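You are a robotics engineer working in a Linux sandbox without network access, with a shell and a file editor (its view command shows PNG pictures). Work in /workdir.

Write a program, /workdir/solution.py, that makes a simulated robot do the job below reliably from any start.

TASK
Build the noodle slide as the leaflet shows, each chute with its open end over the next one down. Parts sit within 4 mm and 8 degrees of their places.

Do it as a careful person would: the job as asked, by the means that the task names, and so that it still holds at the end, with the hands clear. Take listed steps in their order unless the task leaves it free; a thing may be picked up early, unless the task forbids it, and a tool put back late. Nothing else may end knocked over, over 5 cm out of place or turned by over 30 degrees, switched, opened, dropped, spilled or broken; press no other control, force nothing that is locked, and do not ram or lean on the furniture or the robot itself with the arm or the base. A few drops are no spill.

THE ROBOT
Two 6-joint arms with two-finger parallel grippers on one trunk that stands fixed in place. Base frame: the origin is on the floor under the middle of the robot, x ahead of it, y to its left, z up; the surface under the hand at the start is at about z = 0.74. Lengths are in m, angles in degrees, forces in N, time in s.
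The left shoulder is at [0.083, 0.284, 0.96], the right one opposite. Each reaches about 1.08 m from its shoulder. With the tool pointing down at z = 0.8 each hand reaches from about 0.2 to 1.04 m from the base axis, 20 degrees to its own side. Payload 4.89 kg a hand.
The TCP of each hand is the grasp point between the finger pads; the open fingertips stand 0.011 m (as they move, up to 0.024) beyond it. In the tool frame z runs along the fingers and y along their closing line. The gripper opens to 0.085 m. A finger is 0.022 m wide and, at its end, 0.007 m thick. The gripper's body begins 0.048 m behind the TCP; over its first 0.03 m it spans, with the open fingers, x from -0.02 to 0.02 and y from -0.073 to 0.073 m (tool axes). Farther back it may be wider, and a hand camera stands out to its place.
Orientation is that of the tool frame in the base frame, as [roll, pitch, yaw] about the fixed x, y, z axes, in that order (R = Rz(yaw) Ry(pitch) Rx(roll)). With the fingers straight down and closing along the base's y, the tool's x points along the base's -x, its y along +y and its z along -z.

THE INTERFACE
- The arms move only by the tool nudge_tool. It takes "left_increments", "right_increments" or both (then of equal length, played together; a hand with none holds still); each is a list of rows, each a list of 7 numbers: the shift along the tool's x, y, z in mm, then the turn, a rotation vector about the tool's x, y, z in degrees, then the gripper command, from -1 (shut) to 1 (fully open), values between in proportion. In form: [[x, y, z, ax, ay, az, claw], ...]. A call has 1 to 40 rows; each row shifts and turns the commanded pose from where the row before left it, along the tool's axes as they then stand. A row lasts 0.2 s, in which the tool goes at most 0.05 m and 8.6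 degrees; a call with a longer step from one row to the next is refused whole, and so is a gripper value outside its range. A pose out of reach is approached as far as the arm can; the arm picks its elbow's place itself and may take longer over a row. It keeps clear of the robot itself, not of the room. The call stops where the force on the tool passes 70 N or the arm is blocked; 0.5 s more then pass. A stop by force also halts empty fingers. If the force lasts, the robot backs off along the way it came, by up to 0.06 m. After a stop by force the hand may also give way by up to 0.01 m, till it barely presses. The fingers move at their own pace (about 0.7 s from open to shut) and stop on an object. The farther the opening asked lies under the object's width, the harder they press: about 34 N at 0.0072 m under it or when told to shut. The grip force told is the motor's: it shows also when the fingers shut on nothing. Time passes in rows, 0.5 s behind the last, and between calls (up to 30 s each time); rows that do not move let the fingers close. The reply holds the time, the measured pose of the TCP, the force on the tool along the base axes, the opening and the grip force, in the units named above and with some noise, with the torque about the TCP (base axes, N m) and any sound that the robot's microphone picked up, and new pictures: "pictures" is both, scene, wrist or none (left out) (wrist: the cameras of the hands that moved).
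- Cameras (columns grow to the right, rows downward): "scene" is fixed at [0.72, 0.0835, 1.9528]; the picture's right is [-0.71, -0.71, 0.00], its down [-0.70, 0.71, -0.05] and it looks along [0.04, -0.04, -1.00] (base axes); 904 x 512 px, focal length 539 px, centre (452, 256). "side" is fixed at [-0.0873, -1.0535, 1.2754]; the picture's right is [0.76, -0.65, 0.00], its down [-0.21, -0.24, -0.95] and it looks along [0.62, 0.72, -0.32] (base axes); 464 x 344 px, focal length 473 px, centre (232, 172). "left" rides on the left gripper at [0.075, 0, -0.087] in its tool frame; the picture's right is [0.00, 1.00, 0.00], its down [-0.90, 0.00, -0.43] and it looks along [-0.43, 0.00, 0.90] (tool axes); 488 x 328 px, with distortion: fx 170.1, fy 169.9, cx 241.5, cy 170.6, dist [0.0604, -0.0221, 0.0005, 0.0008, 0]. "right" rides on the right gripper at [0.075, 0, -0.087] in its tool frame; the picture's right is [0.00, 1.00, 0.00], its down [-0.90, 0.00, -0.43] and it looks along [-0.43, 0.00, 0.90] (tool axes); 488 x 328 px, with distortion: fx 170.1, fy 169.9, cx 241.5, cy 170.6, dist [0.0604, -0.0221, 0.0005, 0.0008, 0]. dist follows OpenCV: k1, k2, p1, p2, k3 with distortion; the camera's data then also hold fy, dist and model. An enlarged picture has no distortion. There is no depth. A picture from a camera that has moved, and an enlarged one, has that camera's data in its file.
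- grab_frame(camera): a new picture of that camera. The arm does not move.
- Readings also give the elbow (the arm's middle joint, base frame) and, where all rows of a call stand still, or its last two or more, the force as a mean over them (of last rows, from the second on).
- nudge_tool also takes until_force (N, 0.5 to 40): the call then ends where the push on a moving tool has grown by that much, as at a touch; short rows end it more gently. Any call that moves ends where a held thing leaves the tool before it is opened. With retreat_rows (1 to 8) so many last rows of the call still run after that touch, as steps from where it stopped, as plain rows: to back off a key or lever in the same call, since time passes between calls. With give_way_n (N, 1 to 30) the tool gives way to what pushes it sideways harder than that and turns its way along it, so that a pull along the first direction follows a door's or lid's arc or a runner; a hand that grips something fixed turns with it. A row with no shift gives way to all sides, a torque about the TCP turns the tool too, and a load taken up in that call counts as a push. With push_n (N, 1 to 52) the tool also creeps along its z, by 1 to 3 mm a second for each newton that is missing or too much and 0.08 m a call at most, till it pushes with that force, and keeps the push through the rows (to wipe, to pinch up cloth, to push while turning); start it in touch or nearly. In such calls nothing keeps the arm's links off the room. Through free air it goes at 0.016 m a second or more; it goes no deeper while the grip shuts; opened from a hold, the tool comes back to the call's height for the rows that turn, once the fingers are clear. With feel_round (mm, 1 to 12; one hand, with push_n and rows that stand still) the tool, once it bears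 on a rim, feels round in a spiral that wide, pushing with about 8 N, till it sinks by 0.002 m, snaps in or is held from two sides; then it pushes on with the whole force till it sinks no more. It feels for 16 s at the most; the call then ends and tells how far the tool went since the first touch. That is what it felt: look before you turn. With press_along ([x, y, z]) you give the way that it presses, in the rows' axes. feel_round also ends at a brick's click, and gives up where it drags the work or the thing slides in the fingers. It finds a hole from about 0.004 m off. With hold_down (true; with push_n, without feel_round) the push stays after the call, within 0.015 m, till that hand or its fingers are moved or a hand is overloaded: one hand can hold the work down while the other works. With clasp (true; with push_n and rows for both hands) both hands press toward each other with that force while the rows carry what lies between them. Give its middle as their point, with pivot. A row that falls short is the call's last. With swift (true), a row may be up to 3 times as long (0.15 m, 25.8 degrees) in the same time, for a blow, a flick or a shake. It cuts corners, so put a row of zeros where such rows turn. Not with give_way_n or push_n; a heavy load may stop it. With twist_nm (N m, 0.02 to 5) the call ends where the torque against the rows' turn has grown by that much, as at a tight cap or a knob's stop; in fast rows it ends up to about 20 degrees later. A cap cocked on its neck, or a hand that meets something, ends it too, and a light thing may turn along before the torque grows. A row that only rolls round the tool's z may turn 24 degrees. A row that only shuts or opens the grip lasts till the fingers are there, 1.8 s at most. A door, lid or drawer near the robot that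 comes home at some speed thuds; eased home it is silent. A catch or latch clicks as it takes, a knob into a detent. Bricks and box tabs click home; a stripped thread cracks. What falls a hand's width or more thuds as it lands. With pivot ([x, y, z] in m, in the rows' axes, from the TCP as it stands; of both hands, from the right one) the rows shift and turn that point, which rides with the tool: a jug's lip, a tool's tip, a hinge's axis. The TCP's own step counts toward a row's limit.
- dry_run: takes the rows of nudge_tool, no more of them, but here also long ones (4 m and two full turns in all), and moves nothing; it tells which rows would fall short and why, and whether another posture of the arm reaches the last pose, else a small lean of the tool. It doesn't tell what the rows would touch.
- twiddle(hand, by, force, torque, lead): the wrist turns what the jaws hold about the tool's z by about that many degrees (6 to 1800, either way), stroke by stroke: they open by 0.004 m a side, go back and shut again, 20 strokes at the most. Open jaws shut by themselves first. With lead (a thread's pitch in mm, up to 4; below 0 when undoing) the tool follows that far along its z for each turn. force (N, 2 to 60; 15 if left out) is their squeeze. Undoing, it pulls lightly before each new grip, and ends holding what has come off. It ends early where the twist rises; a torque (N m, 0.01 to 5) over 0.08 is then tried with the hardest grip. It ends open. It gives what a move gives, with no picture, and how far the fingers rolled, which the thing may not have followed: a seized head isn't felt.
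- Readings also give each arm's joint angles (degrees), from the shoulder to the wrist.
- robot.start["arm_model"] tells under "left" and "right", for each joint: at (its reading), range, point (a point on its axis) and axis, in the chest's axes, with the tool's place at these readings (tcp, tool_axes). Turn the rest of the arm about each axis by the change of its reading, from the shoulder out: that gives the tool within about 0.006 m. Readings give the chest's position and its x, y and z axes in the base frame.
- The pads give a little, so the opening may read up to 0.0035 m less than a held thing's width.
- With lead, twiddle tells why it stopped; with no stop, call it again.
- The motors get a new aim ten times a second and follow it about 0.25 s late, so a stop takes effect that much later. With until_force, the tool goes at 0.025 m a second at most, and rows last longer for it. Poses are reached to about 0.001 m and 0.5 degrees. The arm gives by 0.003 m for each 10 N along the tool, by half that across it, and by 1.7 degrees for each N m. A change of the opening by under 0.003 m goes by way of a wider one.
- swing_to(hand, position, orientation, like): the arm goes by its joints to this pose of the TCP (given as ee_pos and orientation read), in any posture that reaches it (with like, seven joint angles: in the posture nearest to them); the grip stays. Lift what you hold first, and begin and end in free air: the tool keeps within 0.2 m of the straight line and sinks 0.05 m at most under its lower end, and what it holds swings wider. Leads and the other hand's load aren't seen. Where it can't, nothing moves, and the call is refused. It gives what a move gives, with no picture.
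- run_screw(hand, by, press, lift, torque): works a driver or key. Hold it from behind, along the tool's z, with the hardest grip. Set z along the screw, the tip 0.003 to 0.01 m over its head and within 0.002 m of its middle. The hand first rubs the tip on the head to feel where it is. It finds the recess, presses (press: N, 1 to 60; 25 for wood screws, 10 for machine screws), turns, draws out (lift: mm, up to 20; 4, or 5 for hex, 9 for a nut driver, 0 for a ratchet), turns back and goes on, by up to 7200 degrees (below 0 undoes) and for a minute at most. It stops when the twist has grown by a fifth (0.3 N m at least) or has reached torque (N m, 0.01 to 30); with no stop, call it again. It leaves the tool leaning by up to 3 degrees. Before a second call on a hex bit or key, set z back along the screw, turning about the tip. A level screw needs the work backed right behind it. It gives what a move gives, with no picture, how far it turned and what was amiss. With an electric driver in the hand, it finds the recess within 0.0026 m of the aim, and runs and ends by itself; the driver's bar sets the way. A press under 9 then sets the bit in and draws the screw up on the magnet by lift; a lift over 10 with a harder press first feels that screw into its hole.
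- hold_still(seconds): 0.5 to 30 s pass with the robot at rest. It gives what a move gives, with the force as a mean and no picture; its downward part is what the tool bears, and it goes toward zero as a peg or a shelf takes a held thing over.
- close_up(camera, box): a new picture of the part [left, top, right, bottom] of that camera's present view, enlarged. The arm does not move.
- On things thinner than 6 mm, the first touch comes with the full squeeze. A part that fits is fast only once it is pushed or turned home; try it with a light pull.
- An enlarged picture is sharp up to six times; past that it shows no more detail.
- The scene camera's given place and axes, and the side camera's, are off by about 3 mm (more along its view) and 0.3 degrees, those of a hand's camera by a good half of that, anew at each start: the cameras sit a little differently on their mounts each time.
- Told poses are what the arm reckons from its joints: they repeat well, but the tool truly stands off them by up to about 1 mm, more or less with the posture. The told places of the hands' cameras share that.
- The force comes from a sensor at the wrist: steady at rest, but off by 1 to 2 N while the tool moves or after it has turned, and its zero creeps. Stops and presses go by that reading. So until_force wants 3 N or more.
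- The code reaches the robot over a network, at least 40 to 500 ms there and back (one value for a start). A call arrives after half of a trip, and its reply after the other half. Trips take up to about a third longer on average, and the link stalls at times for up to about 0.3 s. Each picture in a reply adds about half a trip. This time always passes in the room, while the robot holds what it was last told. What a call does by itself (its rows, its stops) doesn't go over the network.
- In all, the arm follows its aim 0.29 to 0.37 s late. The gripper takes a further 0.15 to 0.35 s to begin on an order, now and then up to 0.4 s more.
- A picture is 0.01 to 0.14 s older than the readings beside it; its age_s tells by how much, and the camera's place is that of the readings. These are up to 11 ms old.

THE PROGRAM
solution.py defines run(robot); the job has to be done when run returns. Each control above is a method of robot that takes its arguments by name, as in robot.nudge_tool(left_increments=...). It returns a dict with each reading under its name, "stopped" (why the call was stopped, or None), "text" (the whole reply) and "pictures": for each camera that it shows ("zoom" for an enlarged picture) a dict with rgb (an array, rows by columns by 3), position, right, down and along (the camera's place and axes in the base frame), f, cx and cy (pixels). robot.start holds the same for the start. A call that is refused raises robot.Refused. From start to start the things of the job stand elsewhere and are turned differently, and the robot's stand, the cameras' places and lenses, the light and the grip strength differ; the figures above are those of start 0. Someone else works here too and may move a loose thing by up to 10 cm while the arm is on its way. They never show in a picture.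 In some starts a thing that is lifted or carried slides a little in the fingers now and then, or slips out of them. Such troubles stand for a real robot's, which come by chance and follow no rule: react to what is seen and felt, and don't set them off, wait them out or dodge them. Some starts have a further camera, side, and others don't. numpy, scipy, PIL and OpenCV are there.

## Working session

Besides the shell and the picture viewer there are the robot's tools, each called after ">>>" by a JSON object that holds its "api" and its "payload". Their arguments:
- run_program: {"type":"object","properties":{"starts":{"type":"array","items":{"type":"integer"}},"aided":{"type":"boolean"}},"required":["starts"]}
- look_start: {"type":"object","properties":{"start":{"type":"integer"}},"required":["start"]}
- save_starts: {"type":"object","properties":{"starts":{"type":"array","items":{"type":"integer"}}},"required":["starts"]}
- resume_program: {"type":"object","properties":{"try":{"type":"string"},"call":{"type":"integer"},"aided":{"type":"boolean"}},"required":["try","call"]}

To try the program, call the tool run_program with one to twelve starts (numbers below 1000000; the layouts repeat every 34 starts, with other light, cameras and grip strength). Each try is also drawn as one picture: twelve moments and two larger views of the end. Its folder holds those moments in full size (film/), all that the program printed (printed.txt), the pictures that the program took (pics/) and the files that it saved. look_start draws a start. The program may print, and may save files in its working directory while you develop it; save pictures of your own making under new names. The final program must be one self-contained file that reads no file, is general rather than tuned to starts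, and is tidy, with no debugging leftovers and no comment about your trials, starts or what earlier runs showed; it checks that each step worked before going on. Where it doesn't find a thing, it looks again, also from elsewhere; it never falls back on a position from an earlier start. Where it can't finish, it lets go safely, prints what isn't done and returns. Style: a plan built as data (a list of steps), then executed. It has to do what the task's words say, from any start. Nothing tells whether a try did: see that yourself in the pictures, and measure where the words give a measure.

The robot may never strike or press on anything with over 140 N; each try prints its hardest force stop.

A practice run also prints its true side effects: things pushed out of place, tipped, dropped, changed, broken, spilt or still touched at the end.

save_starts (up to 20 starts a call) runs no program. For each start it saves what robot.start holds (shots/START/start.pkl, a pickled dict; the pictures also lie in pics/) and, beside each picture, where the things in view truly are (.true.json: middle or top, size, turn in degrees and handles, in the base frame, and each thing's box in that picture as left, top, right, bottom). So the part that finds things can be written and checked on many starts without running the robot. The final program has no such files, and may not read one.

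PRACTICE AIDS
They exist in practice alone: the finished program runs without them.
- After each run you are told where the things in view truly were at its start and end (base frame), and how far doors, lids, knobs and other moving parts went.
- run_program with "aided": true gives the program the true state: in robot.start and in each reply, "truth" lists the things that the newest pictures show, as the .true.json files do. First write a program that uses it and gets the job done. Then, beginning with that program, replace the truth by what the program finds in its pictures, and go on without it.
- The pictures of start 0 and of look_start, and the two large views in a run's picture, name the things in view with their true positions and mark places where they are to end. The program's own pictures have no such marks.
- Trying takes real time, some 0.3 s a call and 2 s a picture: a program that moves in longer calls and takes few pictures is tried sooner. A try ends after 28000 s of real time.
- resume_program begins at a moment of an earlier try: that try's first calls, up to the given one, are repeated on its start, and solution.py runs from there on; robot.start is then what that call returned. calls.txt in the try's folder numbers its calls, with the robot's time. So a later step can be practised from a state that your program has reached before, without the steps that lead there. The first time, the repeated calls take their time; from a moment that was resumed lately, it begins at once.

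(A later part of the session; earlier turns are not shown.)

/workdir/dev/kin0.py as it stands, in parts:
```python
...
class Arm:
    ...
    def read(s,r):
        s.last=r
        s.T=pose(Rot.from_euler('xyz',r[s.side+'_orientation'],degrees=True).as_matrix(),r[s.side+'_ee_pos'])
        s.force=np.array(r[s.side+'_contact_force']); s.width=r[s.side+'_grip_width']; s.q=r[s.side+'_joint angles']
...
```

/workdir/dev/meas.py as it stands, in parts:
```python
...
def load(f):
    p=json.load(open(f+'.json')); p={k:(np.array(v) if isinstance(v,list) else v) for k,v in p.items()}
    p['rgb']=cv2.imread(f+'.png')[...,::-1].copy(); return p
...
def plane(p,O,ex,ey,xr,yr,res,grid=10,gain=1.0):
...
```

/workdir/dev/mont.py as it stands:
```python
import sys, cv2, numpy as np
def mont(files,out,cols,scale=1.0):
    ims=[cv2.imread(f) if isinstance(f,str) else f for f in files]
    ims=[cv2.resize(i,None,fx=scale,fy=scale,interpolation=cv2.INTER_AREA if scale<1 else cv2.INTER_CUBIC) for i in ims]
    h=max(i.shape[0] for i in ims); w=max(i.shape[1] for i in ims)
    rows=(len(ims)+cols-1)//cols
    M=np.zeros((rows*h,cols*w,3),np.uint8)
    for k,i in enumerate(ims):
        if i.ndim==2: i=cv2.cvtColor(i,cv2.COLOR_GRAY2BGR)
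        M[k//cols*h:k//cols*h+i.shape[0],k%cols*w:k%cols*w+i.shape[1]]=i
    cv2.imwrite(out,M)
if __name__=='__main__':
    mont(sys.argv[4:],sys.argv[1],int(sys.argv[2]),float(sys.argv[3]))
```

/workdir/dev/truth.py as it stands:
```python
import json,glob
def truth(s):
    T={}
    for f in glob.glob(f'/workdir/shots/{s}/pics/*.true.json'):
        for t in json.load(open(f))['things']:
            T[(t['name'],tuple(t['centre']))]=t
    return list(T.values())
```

View /workdir/dev/m.png

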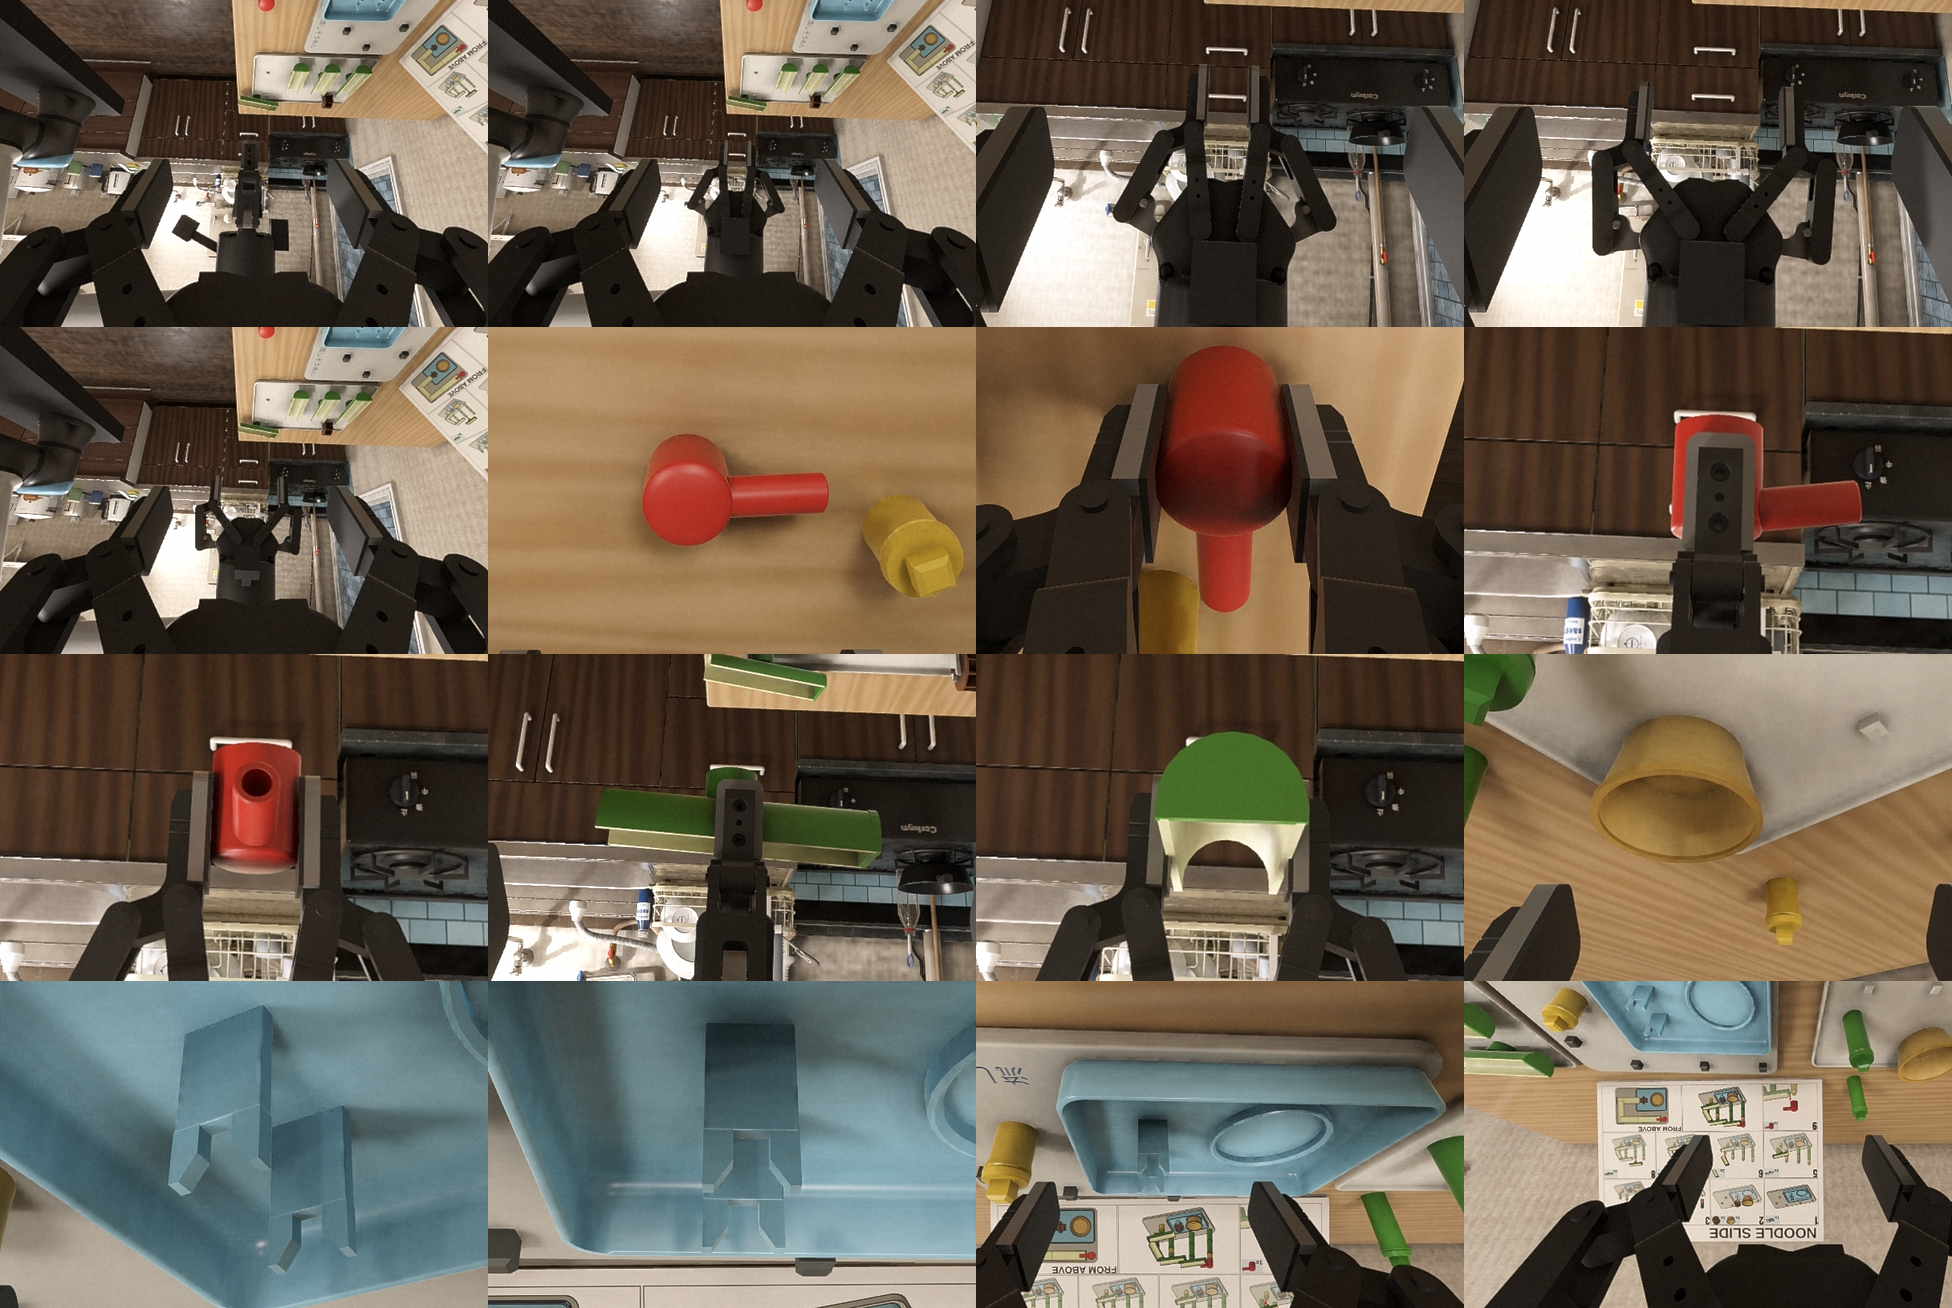

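```bash
cd /workdir; cat > dev/t.py <<'E'
import sys; sys.path.insert(0,'dev')
from meas import *
d='runs/007_start0/pics/'
O=(0.65,-0.1,1.05); X=(1,0,0); Z=(0,0,1)
ims=[plane(load(d+'004_zoom'),O,X,Z,(-120,100),(-30,190),0.4,20,2.0),
plane(load(d+'009_zoom'),O,X,Z,(-90,90),(-30,130),0.3,10,3.0),
plane(load(d+'011_zoom'),O,X,Z,(-90,90),(-30,130),0.3,10,3.0),
plane(load(d+'024_zoom'),O,X,Z,(-30,60),(-45,20),0.15,5,1.2),
plane(load(d+'036_zoom'),(0.65,-0.08,1.05),X,Z,(-75,75),(-45,25),0.25,10,1.2),
plane(load('runs/005_start0/pics/011_left'),(0.6288,-0.1761,1.0214),X,Z,(-150,100),(-30,260),0.5,20,1.5)]
mont(ims,'dev/m.png',3)
E
python3 dev/t.py
```

```text
(no output)
```

View /workdir/dev/m.png

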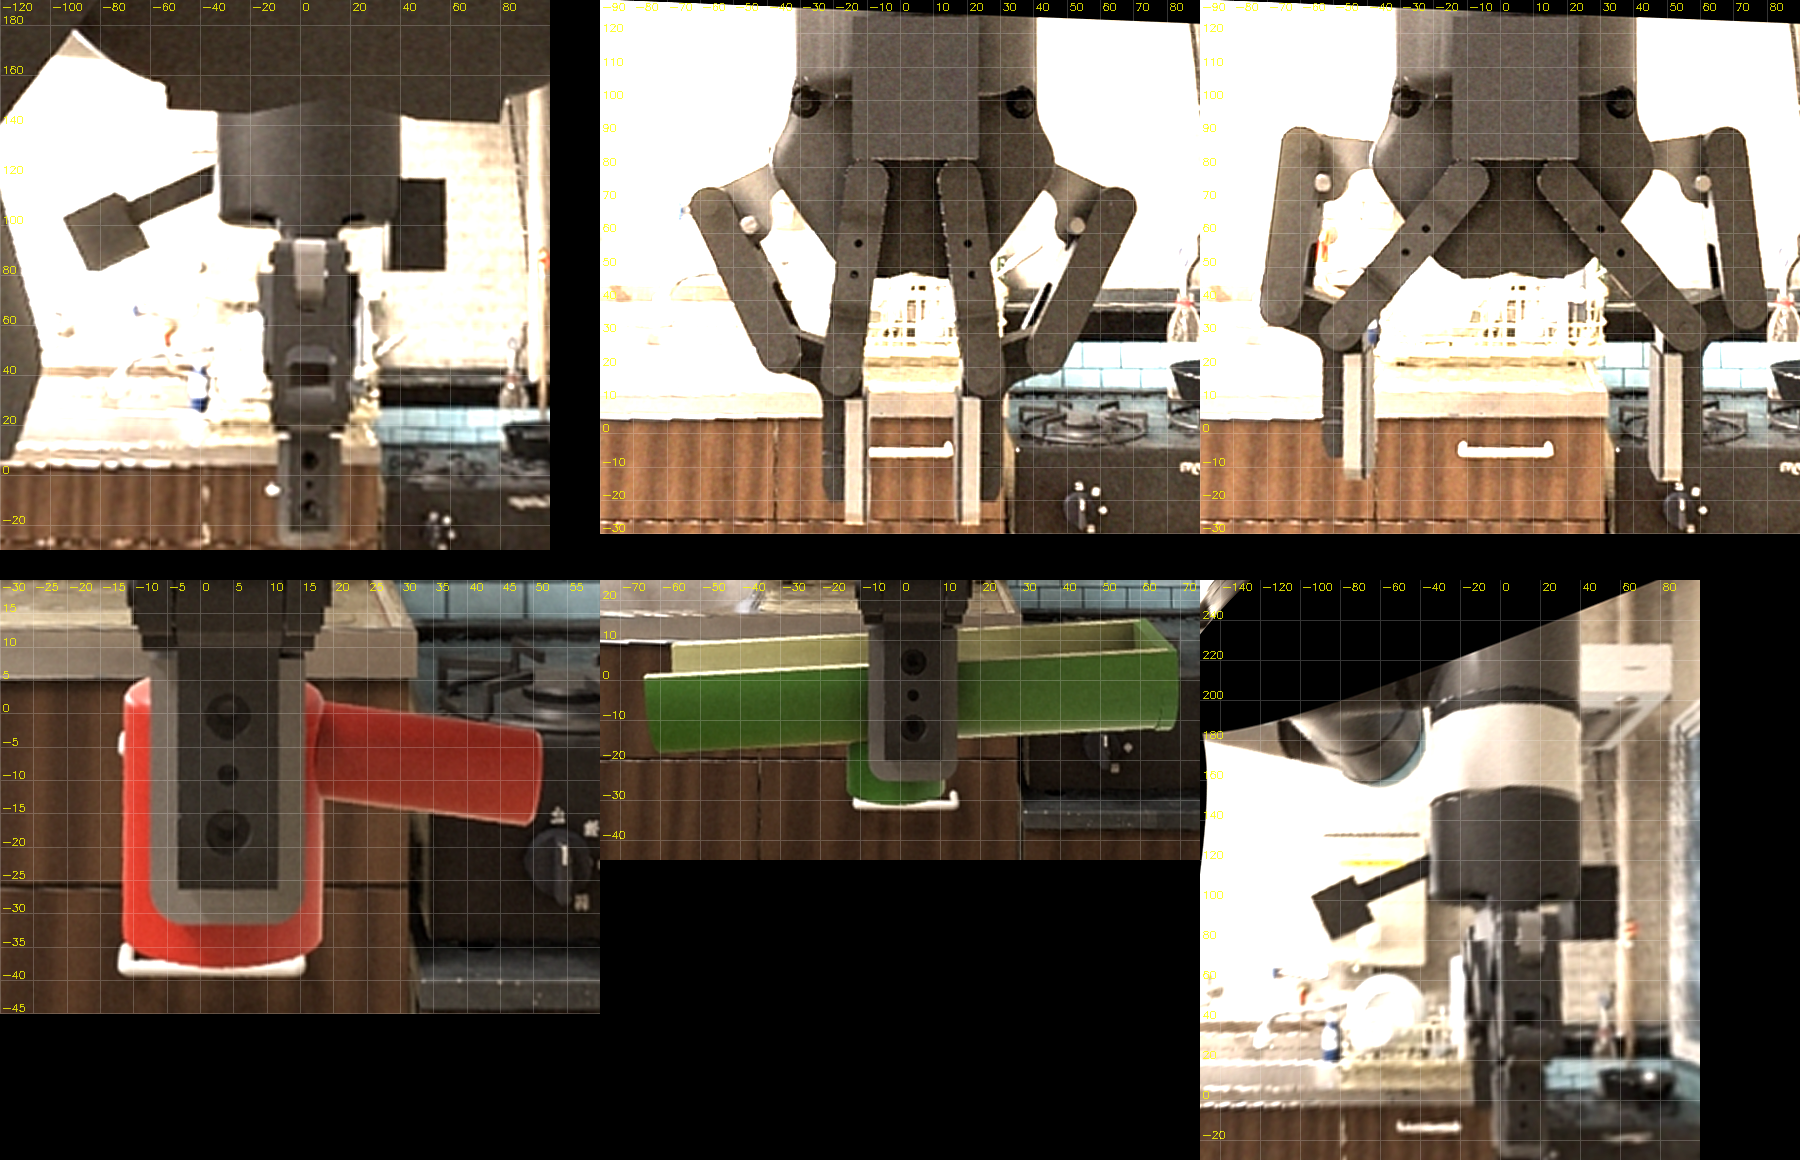

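```bash
cd /workdir; mkdir -p src; cat > src/10_geom.py <<'E'
import itertools
import math

import cv2
import numpy as np
from scipy.spatial import cKDTree
from scipy.spatial.transform import Rotation

MM = 0.001
X_AXIS, Y_AXIS, Z_AXIS = np.eye(3)


# ---------------------------------------------------------------- poses

def shift(x=0.0, y=0.0, z=0.0):
    pose = np.eye(4)
    pose[:3, 3] = x, y, z
    return pose


def turn(axis, degrees):
    pose = np.eye(4)
    pose[:3, :3] = cv2.Rodrigues(np.asarray(axis, float) * math.radians(degrees))[0]
    return pose


def inverse(pose):
    out = np.eye(4)
    out[:3, :3] = pose[:3, :3].T
    out[:3, 3] = -pose[:3, :3].T @ pose[:3, 3]
    return out


def carry(pose, points):
    return points @ pose[:3, :3].T + pose[:3, 3]


def from_twist(twist):
    pose = shift(*twist[:3])
    pose[:3, :3] = cv2.Rodrigues(np.array(twist[3:], float))[0]
    return pose


def to_twist(pose):
    return np.r_[pose[:3, 3], Rotation.from_matrix(pose[:3, :3]).as_rotvec()]


def gap(a, b):
    """Distance and angle (degrees) between two poses."""
    twist = to_twist(inverse(a) @ b)
    return np.linalg.norm(twist[:3]), math.degrees(np.linalg.norm(twist[3:]))


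def between(a, b, share):
    """The pose that share of the straight way from a to b."""
    return a @ from_twist(to_twist(inverse(a) @ b) * share)


def unit(vectors):
    return vectors / (np.linalg.norm(vectors, axis=-1, keepdims=True) + 1e-12)


def tilt_of(pose):
    return math.degrees(math.acos(np.clip(pose[2, 2], -1, 1)))


def pointing(heading, lean=0.0):
    """Tool pointing down, then leaned toward the heading; the camera trails behind it."""
    return turn(Z_AXIS, heading) @ turn(Y_AXIS, 180 - lean)


def spread(mm, degrees):
    """Standard deviations of a twist; each argument is one value or three."""
    return np.r_[np.broadcast_to(mm, 3) * MM, np.radians(np.broadcast_to(degrees, 3))]

E
cat > src/20_shapes.py <<'E'

# ---------------------------------------------------------------- shapes (drawn in mm)

OTHER, GREEN, PALE, YELLOW, RED, BROWN, BLUE, DARK, WHITE, WOOD = range(10)


def circle(radius, z, x=0.0, y=0.0, count=36):
    a = np.arange(count) * 2 * math.pi / count
    return np.c_[x + radius * np.cos(a), y + radius * np.sin(a), np.full(count, z)]


def oblong(x0, x1, y0, y1, z, corner=0.0):
    centres = [(x1 - corner, y1 - corner), (x0 + corner, y1 - corner),
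               (x0 + corner, y0 + corner), (x1 - corner, y0 + corner)]
    steps = np.linspace(0, 1, 5) if corner else [0]
    return np.array([(x + corner * math.cos((k + s) * math.pi / 2),
                      y + corner * math.sin((k + s) * math.pi / 2), z)
                     for k, (x, y) in enumerate(centres) for s in steps])


def solid(rings, colour, pose=np.eye(4)):
    """Triangles of the closed body through the rings, and their colour."""
    rings = carry(pose, np.array(rings, float)) * MM
    ends = [np.broadcast_to(ring.mean(0), (1,) + ring.shape) for ring in (rings[0], rings[-1])]
    rings = np.concatenate([ends[0], rings, ends[1]])
    onward = np.roll(rings, -1, 1)
    faces = np.concatenate([np.stack(corners, 2).reshape(-1, 3, 3) for corners in (
        (rings[:-1], onward[:-1], onward[1:]), (rings[:-1], onward[1:], rings[1:]))])
    areas = np.linalg.norm(np.cross(faces[:, 1] - faces[:, 0], faces[:, 2] - faces[:, 0]), axis=1)
    faces = faces[areas > 1e-12]
    return (faces if np.linalg.det(faces).sum() > 0 else faces[:, ::-1]), colour


def turned(profile, colour, pose=np.eye(4), count=36):
    return solid([circle(r, z, count=count) for r, z in profile], colour, pose)


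def block(x0, x1, y0, y1, z0, z1, colour=OTHER, pose=np.eye(4)):
    return solid([oblong(x0, x1, y0, y1, z) for z in (z0, z1)], colour, pose)


class Shape:
    """Closed bodies with their faces, edges and a cloud of surface points."""

    def __init__(self, *bodies):
        self.bodies = bodies
        self.faces = np.concatenate([faces for faces, _ in bodies])
        self.colours = np.concatenate([np.broadcast_to(c, len(f)) for f, c in bodies])
        cross = np.cross(self.faces[:, 1] - self.faces[:, 0], self.faces[:, 2] - self.faces[:, 0])
        self.normals = unit(cross)
        self.hulls = [np.unique(faces.reshape(-1, 3).round(6), axis=0) for faces, _ in bodies]
        self.corners = np.concatenate(self.hulls)
        self.middle = (self.corners.min(0) + self.corners.max(0)) / 2
        self.radius = np.linalg.norm(self.corners - self.middle, axis=1).max()
        self._find_edges()
        self._scatter(np.linalg.norm(cross, axis=1) / 2)

    def _find_edges(self):
        body = np.concatenate([np.full(len(f), k) for k, (f, _) in enumerate(self.bodies)])
        keys = np.round(self.faces * 1e6).astype(int).tolist()
        seen, ends, sides = {}, [], []
        for face, k in itertools.product(range(len(keys)), range(3)):
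            a, b = tuple(keys[face][k]), tuple(keys[face][(k + 1) % 3])
            other = seen.pop((body[face], b, a), None)
            if other is None:
                seen[body[face], a, b] = face
            elif self.normals[face] @ self.normals[other] < 0.9995:
                line = np.linspace(a, b, 2 + int(math.dist(a, b) / 12000)) * 1e-6
                ends += zip(line[:-1], line[1:])
                sides += [(face, other)] * (len(line) - 1)
        self.edges, self.sides = np.array(ends), np.array(sides)
        self.creased = np.prod(self.normals[self.sides], 1).sum(1) < 0.9

    def _scatter(self, areas, spacing=4 * MM):
        random = np.random.default_rng(0)
        chosen = random.choice(len(areas), int(3 * areas.sum() / spacing ** 2), p=areas / areas.sum())
        inner = np.einsum('nk,nkj->nj', random.dirichlet([1, 1, 1], len(chosen)), self.faces[chosen])
        points = np.concatenate([self.edges[self.creased, 0], inner])
        self.cloud = points[np.unique(np.floor(points / spacing), axis=0, return_index=True)[1]]


def peg(x, y, z, colour, half=5.9, top=4.3, straight=8.5, height=12.0):
    return solid([oblong(x - h, x + h, y - h, y + h, z + level)
                  for h, level in ((half, 0), (half, straight), (top, height))], colour)


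def post_shape(height, colour, body=12.0, collar=13.0, band=5.0, slope=1.5, **peg_size):
    profile = [(body, 0), (body, height - band - slope), (collar, height - band), (collar, height)]
    return Shape(turned(profile, colour), peg(0, 0, height, colour, **peg_size))


def chute_shape(back=-66.0, front=66.0, outer=20.0, inner=17.0, axis=37.0, slope=3.0, wall=3.0,
                cap=20.5, stub=12.0):
    tipped = shift(0, 0, axis) @ turn(Y_AXIS, slope)
    arc = np.radians(np.linspace(0, 180, 15))
    section = [(back, inner), (back, outer), (front, outer), (front, inner)]
    faces, _ = solid([[(x, r * math.cos(a), -r * math.sin(a)) for x, r in section] for a in arc],
                     GREEN, tipped)
    across = carry(inverse(tipped), faces / MM)[..., 1:]
    outside = np.linalg.norm(across, axis=2).min(1) > outer - 0.5
    end = solid([[(x, cap * math.cos(a), -cap * math.sin(a)) for a in arc]
                 for x in (back - wall, back)], GREEN, tipped)
    return Shape((faces, np.where(outside, GREEN, PALE)), end,
                 turned([(stub, 0), (stub, axis - inner - 1)], GREEN))


def spout_shape(radius=15.0, height=36.0, dome=2.0, level=30.0, droop=7.0, length=47.0, bore=6.8):
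    nozzle = shift(0, 0, level) @ turn(Y_AXIS, 90 + droop)
    return Shape(turned([(radius, 0), (radius, height - 1), (radius - 1, height + 0.3),
                         (radius / 2, height + dome - 0.4), (1, height + dome)], RED),
                 turned([(bore, radius - 2), (bore, length)], RED, nozzle, 24))


def cup_shape(foot=30.0, neck=37.0, rim=39.0, mouth=35.0, height=40.0, lip=3.0, floor=3.0):
    return Shape(turned([(foot, 0), (neck, height - lip), (rim, height - lip), (rim, height),
                         (mouth, height), (foot - 2, floor)], YELLOW, count=48))


def wheel_shape(radius=22.0, half=13.0, disc=2.0, axle=3.0, reach=24.0, core=19.0):
    profile = [(axle, -reach), (axle, -half), (radius, -half), (radius, disc - half), (core, disc - half)]
    return Shape(turned(profile + [(r, -z) for r, z in profile[::-1]], BROWN, turn(X_AXIS, -90)))


def base_shape(pegs, ring_at, wheel_at, plate=14.0, basin=(-145, 33, -98, 32), rim=34.0, wall=3.0,
               floor=16.0, ring=(36.5, 33.5, 22.0), fork=(10.0, 15.0, 19.0, 38.0, 50.0), corner=10.0):
    x0, x1, y0, y1 = basin
    inside = (x0 + wall, x1 - wall, y0 + wall, y1 - wall)
    bodies = [solid([oblong(-155, 155, -107, 107, z, 16) for z in (0, plate)], WHITE),
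              solid([oblong(*basin, plate, corner), oblong(*basin, rim, corner),
                     oblong(*inside, rim, corner - wall), oblong(*inside, floor, corner - wall)], BLUE),
              turned([(ring[0], floor), (ring[0], ring[2]), (ring[1], ring[2]), (ring[1], floor + 0.01)],
                     BLUE, shift(*ring_at), 48)]
    bodies += [peg(x, y, plate, DARK) for x, y in pegs]
    half, near, far, seat, top = fork
    for side in (-1, 1):
        ys = sorted((side * near, side * far))
        bodies.append(block(-half, half, *ys, floor, seat, BLUE, shift(*wheel_at)))
        for way in (-1, 1):
            bodies.append(solid([oblong(*sorted((way * x, way * half)), *ys, z)
                                 for x, z in ((3.6, seat), (3.6, top - 6), (7.5, top))],
                                BLUE, shift(*wheel_at)))
    return Shape(*bodies)

E
cat > src/30_fit.py <<'E'

# ---------------------------------------------------------------- pictures and pose fitting

class View:
    """A picture with its camera; mount corrects the told place of the camera."""

    def __init__(self, picture, mount=np.eye(4), gains=(1.0, 1.0, 1.0)):
        self.told = np.eye(4)
        self.told[:3] = np.array([picture[k] for k in ('right', 'down', 'along', 'position')]).T
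        self.told[:3, :3] = Rotation.from_matrix(self.told[:3, :3]).as_matrix()
        self.mount = mount
        self.f, self.centre = picture['f'], np.array([picture['cx'], picture['cy']]) - 0.5
        self.rgb = np.ascontiguousarray(picture['rgb'])
        if 'dist' in picture:
            lens = np.array([[self.f, 0, self.centre[0]], [0, picture['fy'], self.centre[1]], [0, 0, 1]])
            ideal = lens.copy()
            ideal[1, 1] = self.f
            self.rgb = cv2.undistort(self.rgb, lens, np.array(picture['dist'], float), None, ideal)
        self.size = np.array(self.rgb.shape[1::-1])
        self.blind = np.zeros(self.rgb.shape[:2], np.uint8)
        self.develop(gains)

    def develop(self, gains):
        smooth = cv2.GaussianBlur(self.rgb.astype(np.float32), (0, 0), 0.8) * np.float32(gains)
        self.image = smooth * np.float32(180 / np.percentile(smooth[::4, ::4].max(2), 85))
        self.labels = label_colours(self.image)

    @property
    def camera(self):
        return self.told @ self.mount

    def project(self, points):
        """Pixels of points given in the camera's frame."""
        return self.f * points[..., :2] / np.maximum(points[..., 2:], 1e-4) + self.centre

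    def pixels(self, points):
        return self.project(carry(inverse(self.camera), points))

    def lookup(self, image, pixels, outside):
        index = np.rint(np.clip(pixels, -1, self.size)).astype(int)
        inside = ((index >= 0) & (index < self.size)).all(-1)
        index = index * inside[..., None]
        return np.where(inside, image[index[..., 1], index[..., 0]], outside)

    def paint(self, mask, hulls, pose=np.eye(4), value=1):
        """Fill the outlines of convex bodies into a mask."""
        for hull in hulls:
            local = carry(inverse(self.camera) @ pose, hull)
            local = local[local[:, 2] > 5 * MM]
            if len(local) > 2:
                outline = cv2.convexHull(np.clip(self.project(local), -5000, 5000).astype(np.float32))
                cv2.fillConvexPoly(mask, np.rint(outline * 4).astype(np.int32), value, shift=2)
        return mask


def label_colours(image):
    hue, saturation, value = cv2.split(cv2.cvtColor(image, cv2.COLOR_RGB2HSV))
    labels = np.full(hue.shape, OTHER, np.uint8)
    labels[(saturation < 0.2)] = WHITE
    return labels


def hidden(points, faces):
    """Which points lie behind any of the triangles, all given in the camera's frame."""
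    if not len(faces) or not len(points):
        return np.zeros(len(points), bool)
    flat, corners = points[:, :2] / points[:, 2:], faces[..., :2] / np.maximum(faces[..., 2:], 1e-4)
    faces = faces[(np.linalg.det(faces) < -1e-12) & (corners.max(1) >= flat.min(0)).all(1)
                  & (corners.min(1) <= flat.max(0)).all(1)]
    nearer = points * (1 - 0.5 * MM / np.linalg.norm(points, axis=1, keepdims=True))
    weights = (nearer @ np.linalg.inv(faces).transpose(1, 2, 0).reshape(3, -1)).reshape(len(points), 3, -1)
    return ((weights.min(1) > 0) & (weights.sum(1) > 1)).any(1)


class Outline:
    """Points along the edges of a shape that a view shows, in the shape's frame."""

    def __init__(self, shape, pose, view, screens=(), most=450):
        local = inverse(view.camera) @ pose
        eye = inverse(local)[:3, 3]
        facing = np.einsum('nkj,nj->nk', shape.normals[shape.sides], eye - shape.edges[:, 0]) > 0
        ends = carry(local, shape.edges)
        pixels = view.project(ends)
        shown = (facing[:, 0] != facing[:, 1]) | (shape.creased & facing[:, 0])
        shown &= (ends[..., 2] > 0.02).all(1) & ((pixels > -20) & (pixels < view.size + 20)).all(2).any(1)
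        lengths = np.linalg.norm(pixels[:, 1] - pixels[:, 0], axis=1) * shown
        total = np.cumsum(lengths)
        self.spacing = max(3.0, total[-1] / most)
        marks = np.arange(self.spacing / 2, total[-1], self.spacing)
        edge = np.searchsorted(total, marks)
        share = 1 - (total[edge] - marks) / lengths[edge]
        points = shape.edges[edge, 0] + share[:, None] * (shape.edges[edge, 1] - shape.edges[edge, 0])
        seen = carry(local, points)
        faces = [carry(local, shape.faces)] + [carry(inverse(view.camera), f) for f in screens]
        keep = (view.lookup(view.blind, view.project(seen), 1) == 0) & ~hidden(seen, np.concatenate(faces))
        edge, self.points, self.share = edge[keep], points[keep], share[keep]
        along = unit(pixels[edge, 1] - pixels[edge, 0])
        first = facing[edge, 0]
        self.normals = np.c_[-along[:, 1], along[:, 0]] * np.where(first, 1, -1)[:, None]
        self.colours = shape.colours[shape.sides[edge, np.where(first, 0, 1)]]
        self.border = facing[edge, 0] != facing[edge, 1]
        self.edge = edge


def find_edges(view, pixels, outline, reach):
    """Offset along each outward normal to the likeliest edge in the picture, and its strength."""
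    steps = np.arange(-reach - 3, reach + 4, dtype=float)
    normals = outline.normals[:, None]
    line = pixels[:, None] + steps[:, None] * normals
    sideways = normals[..., ::-1] * (1, -1)
    profile = sum(cv2.remap(view.image, (line + s * sideways).astype(np.float32), None, cv2.INTER_LINEAR,
                            borderMode=cv2.BORDER_REPLICATE) for s in (-1.5, 0, 1.5)) / 3
    change = profile[:, 2:] - profile[:, :-2]
    grey = change.mean(2)
    strength = np.sqrt(grey ** 2 + 2 * ((change - grey[..., None]) ** 2).sum(2))
    strength *= 100 / (40 + profile[:, 1:-1].max(2))
    left, middle, right = strength[:, 1:-3], strength[:, 2:-2], strength[:, 3:-1]
    own = KINDRED[outline.colours[:, None], view.lookup(view.labels, line, OTHER)]
    inside, beyond = own[:, 1:-5], own[:, 5:-1]
    free = view.lookup(view.blind, line, 1) == 0
    worth = np.sqrt(middle) * (0.25 + inside) * (1 + (outline.border[:, None] & inside & ~beyond))
    worth *= (middle >= left) & (middle > right) & free[:, 1:-5] & free[:, 5:-1]
    worth *= np.exp(-0.7 * (steps[3:-3] / reach) ** 2)
    rows, best = np.arange(len(pixels)), worth.argmax(1)
    a, b, c = left[rows, best], middle[rows, best], right[rows, best]
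    offsets = steps[3:-3][best] + np.clip(0.5 * (a - c) / np.minimum(a - 2 * b + c, -1e-6), -0.5, 0.5)
    return offsets, b * (worth[rows, best] > 0)


def fit(shape, pose, views, loose, frame=None, screens=(), reaches=(14, 8, 5, 3, 2), mount_loose=None,
        prior=None):
    """Move a shape until its edges lie on those in the views.

    loose says how far it may stray from prior, along the axes of frame. With mount_loose
    the mount of the views' camera is fitted too."""
    prior = pose if prior is None else prior
    frame = shift(*prior[:3, 3]) if frame is None else frame
    twist = np.r_[to_twist(inverse(frame) @ pose @ inverse(prior) @ frame), to_twist(views[0].mount)]
    count = 6 if mount_loose is None else 12
    stiffness = np.diag(np.r_[loose, loose if mount_loose is None else mount_loose][:count] ** -2.0)
    for reach in reaches:
        found = []
        for view in views:
            outline = Outline(shape, pose, view, screens)
            if len(outline.points):
                pixels = view.pixels(carry(pose, outline.points))
                offsets, strength = find_edges(view, pixels, outline, reach)
                found.append((view, outline, pixels + offsets[:, None] * outline.normals,
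                              np.clip((strength - 2) / 10, 0, 1)))
        for width in (reach, reach / 2, reach / 3, reach / 3):
            normal, right = stiffness.copy(), -stiffness @ twist[:count]
            for view, outline, targets, trust in found:
                points = carry(pose, outline.points)
                seen = carry(inverse(view.camera), points)
                errors = ((targets - view.project(seen)) * outline.normals).sum(1)
                slope = np.c_[outline.normals, -(outline.normals * seen[:, :2]).sum(1) / seen[:, 2]]
                slope *= view.f / seen[:, 2:]
                pull = slope @ view.camera[:3, :3].T @ frame[:3, :3]
                lever = carry(inverse(frame), points) - twist[:3]
                rows = np.c_[pull, np.cross(lever, pull), -slope, -np.cross(seen, slope)][:, :count]
                weights = trust / (1 + (errors / max(width, 0.7)) ** 2) ** 2 / max(1, reach / 3)
                normal += rows.T @ (rows * weights[:, None])
                right += rows.T @ (errors * weights)
            twist[:count] += np.linalg.solve(normal, right)
            pose = frame @ from_twist(twist[:6]) @ inverse(frame) @ prior
            if mount_loose is not None:
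                for view in views:
                    view.mount = from_twist(twist[6:])
    return pose


KINDRED = np.ones((10, 10), bool)
E
cat > dev/util.py <<'E'
import sys,json,glob,importlib,os
sys.path.insert(0,'/workdir/dev')
import numpy as np, cv2
from mont import mont
from truth import truth
src=''.join(open(f).read() for f in sorted(glob.glob('/workdir/src/*.py')))
open('/workdir/dev/sol.py','w').write(src)
import sol
from sol import *
def loadpic(f):
    if not f.startswith('/') and not f.startswith(('runs','shots')):
        r,n=f.split('/'); f=glob.glob(f'/workdir/runs/{int(r):03d}_*/pics/{int(n):03d}_*.png')[0][:-4]
    p=json.load(open(f+'.json')); p['rgb']=cv2.imread(f+'.png')[...,::-1].copy(); return p
def draw(view,items,scale=2,screens=(),crop=None):
    im=cv2.resize(np.clip(view.image[...,::-1]*1.1,0,255).astype('u1'),None,fx=scale,fy=scale,interpolation=cv2.INTER_CUBIC)
    allp=[]
    for shape,pose in items:
        o=Outline(shape,pose,view,screens,most=700)
        px=view.pixels(carry(pose,o.points)); allp.append(px)
        for p in px: cv2.circle(im,tuple(np.rint((p+.5)*scale-.5).astype(int).tolist()),1 if scale>=2 else 0,(255,0,255),-1)
    if crop:
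        px=np.concatenate(allp)
        if len(px):
            c=(px.min(0)+px.max(0))/2*scale; h=max((px.max(0)-px.min(0)).max()*scale/2+15,30)
            im=cv2.resize(cv2.getRectSubPix(im,(int(2*h),int(2*h)),tuple(map(float,c))),(crop,crop),interpolation=cv2.INTER_AREA)
        else: im=np.zeros((crop,crop,3),'u1')
    return im
def at(x,y,z,yaw=0): return shift(x,y,z)@turn(Z_AXIS,yaw)
def desc(P): return '%.1f %.1f %.1f yaw %.1f tilt %.1f'%(*(P[:3,3]*1000),math.degrees(math.atan2(P[1,0],P[0,0])),tilt_of(P))
E
cat > dev/shapefit.py <<'E'
from util import *
from scipy.optimize import least_squares
def shapefit(make,params,groups,sig=2.0,rounds=(8,5,3,2,2),loose=spread(5,5)):
    "groups: list of (pose,[views],loose); every view also has its own small camera slack"
    names=list(params); x=np.array([params[n] for n in names],float); x0=x.copy()
    poses=[fit(make(**params),g[0],g[1],g[2]) for g in groups]
    for reach in rounds:
        S=make(**dict(zip(names,x))); rows=[];errs=[];ws=[]
        Sd=[make(**dict(zip(names,x+0.002*np.eye(len(x))[i]))) for i in range(len(x))]
        nv=sum(len(g[1]) for g in groups); n=len(x)+6*len(groups)+2*nv; vi=0
        for gi,g in enumerate(groups):
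            for v in g[1]:
                P=poses[gi]; o=Outline(S,P,v,most=900); px=v.pixels(carry(P,o.points))
                off,st=find_edges(v,px,o,reach); J=np.zeros((len(px),n))
                for i,D in enumerate(Sd):
                    if D.edges.shape!=S.edges.shape: continue
                    E=D.edges[o.edge]; q=E[:,0]+o.share[:,None]*(E[:,1]-E[:,0])
                    J[:,i]=((v.pixels(carry(P,q))-px)*o.normals).sum(1)/0.002
                for k in range(6):
                    t=np.zeros(6);t[k]=1e-5; Q=shift(*P[:3,3])@from_twist(t)@shift(*-P[:3,3])@P
                    J[:,len(x)+6*gi+k]=((v.pixels(carry(Q,o.points))-px)*o.normals).sum(1)/1e-5
                J[:,n-2*nv+2*vi:n-2*nv+2*vi+2]=o.normals; vi+=1
                rows.append(J);errs.append(off);ws.append(np.clip((st-2)/10,0,1))
        J=np.concatenate(rows);e=np.concatenate(errs);w0=np.concatenate(ws)
        pr=np.r_[np.full(len(x),sig),np.concatenate([g[2] for g in groups]),np.full(2*nv,0.3)]**-2.0
        d=np.zeros(n); cur=np.r_[x-x0,np.zeros(n-len(x))]
        for it in range(6):
            w=w0/(1+((e-J@d)/max(reach/2.5,0.7))**2)**2
            H=J.T@(J*w[:,None])+np.diag(pr); d=np.linalg.solve(H,J.T@(e*w)-pr*cur)
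        x+=d[:len(x)]
        for gi in range(len(groups)):
            P=poses[gi]; poses[gi]=shift(*P[:3,3])@from_twist(d[len(x)+6*gi:len(x)+6*gi+6])@shift(*-P[:3,3])@P
        k=0
        for g in groups:
            for v in g[1]: v.centre=v.centre+d[n-2*nv+2*k:n-2*nv+2*k+2]; k+=1
    sd=np.sqrt(np.diag(np.linalg.inv(H)))
    print(' '.join('%s=%.2f(%.2f)'%(a,b,c) for a,b,c in zip(names,x,sd)))
    for P in poses: print('   ',desc(P))
    S=make(**dict(zip(names,x)))
    return [(v,S,P) for g,P in zip(groups,poses) for v in g[1]]
V=lambda n: View(loadpic(n))
E
cat > dev/t.py <<'E'
from shapefit import *
pegs=[(-132,81),(-40,81),(65,81),(125,31),(77,-33)]
S=base_shape(pegs,(-92,-33),(-12,-33))
B=at(0.879,-0.062,0.74,-89.3); B2=at(0.882,-0.063,0.74,-92)
ims=[]
for n,P in (('4/7',B),('4/9',B),('4/10',B),('4/12',B),('7/118',B2),('7/121',B2)):
    v=V(n); ims.append(draw(v,[(S,P)],scale=1.3))
mont(ims,'dev/m.png',3)
E
python3 dev/t.py
```

```text
(no output)
```

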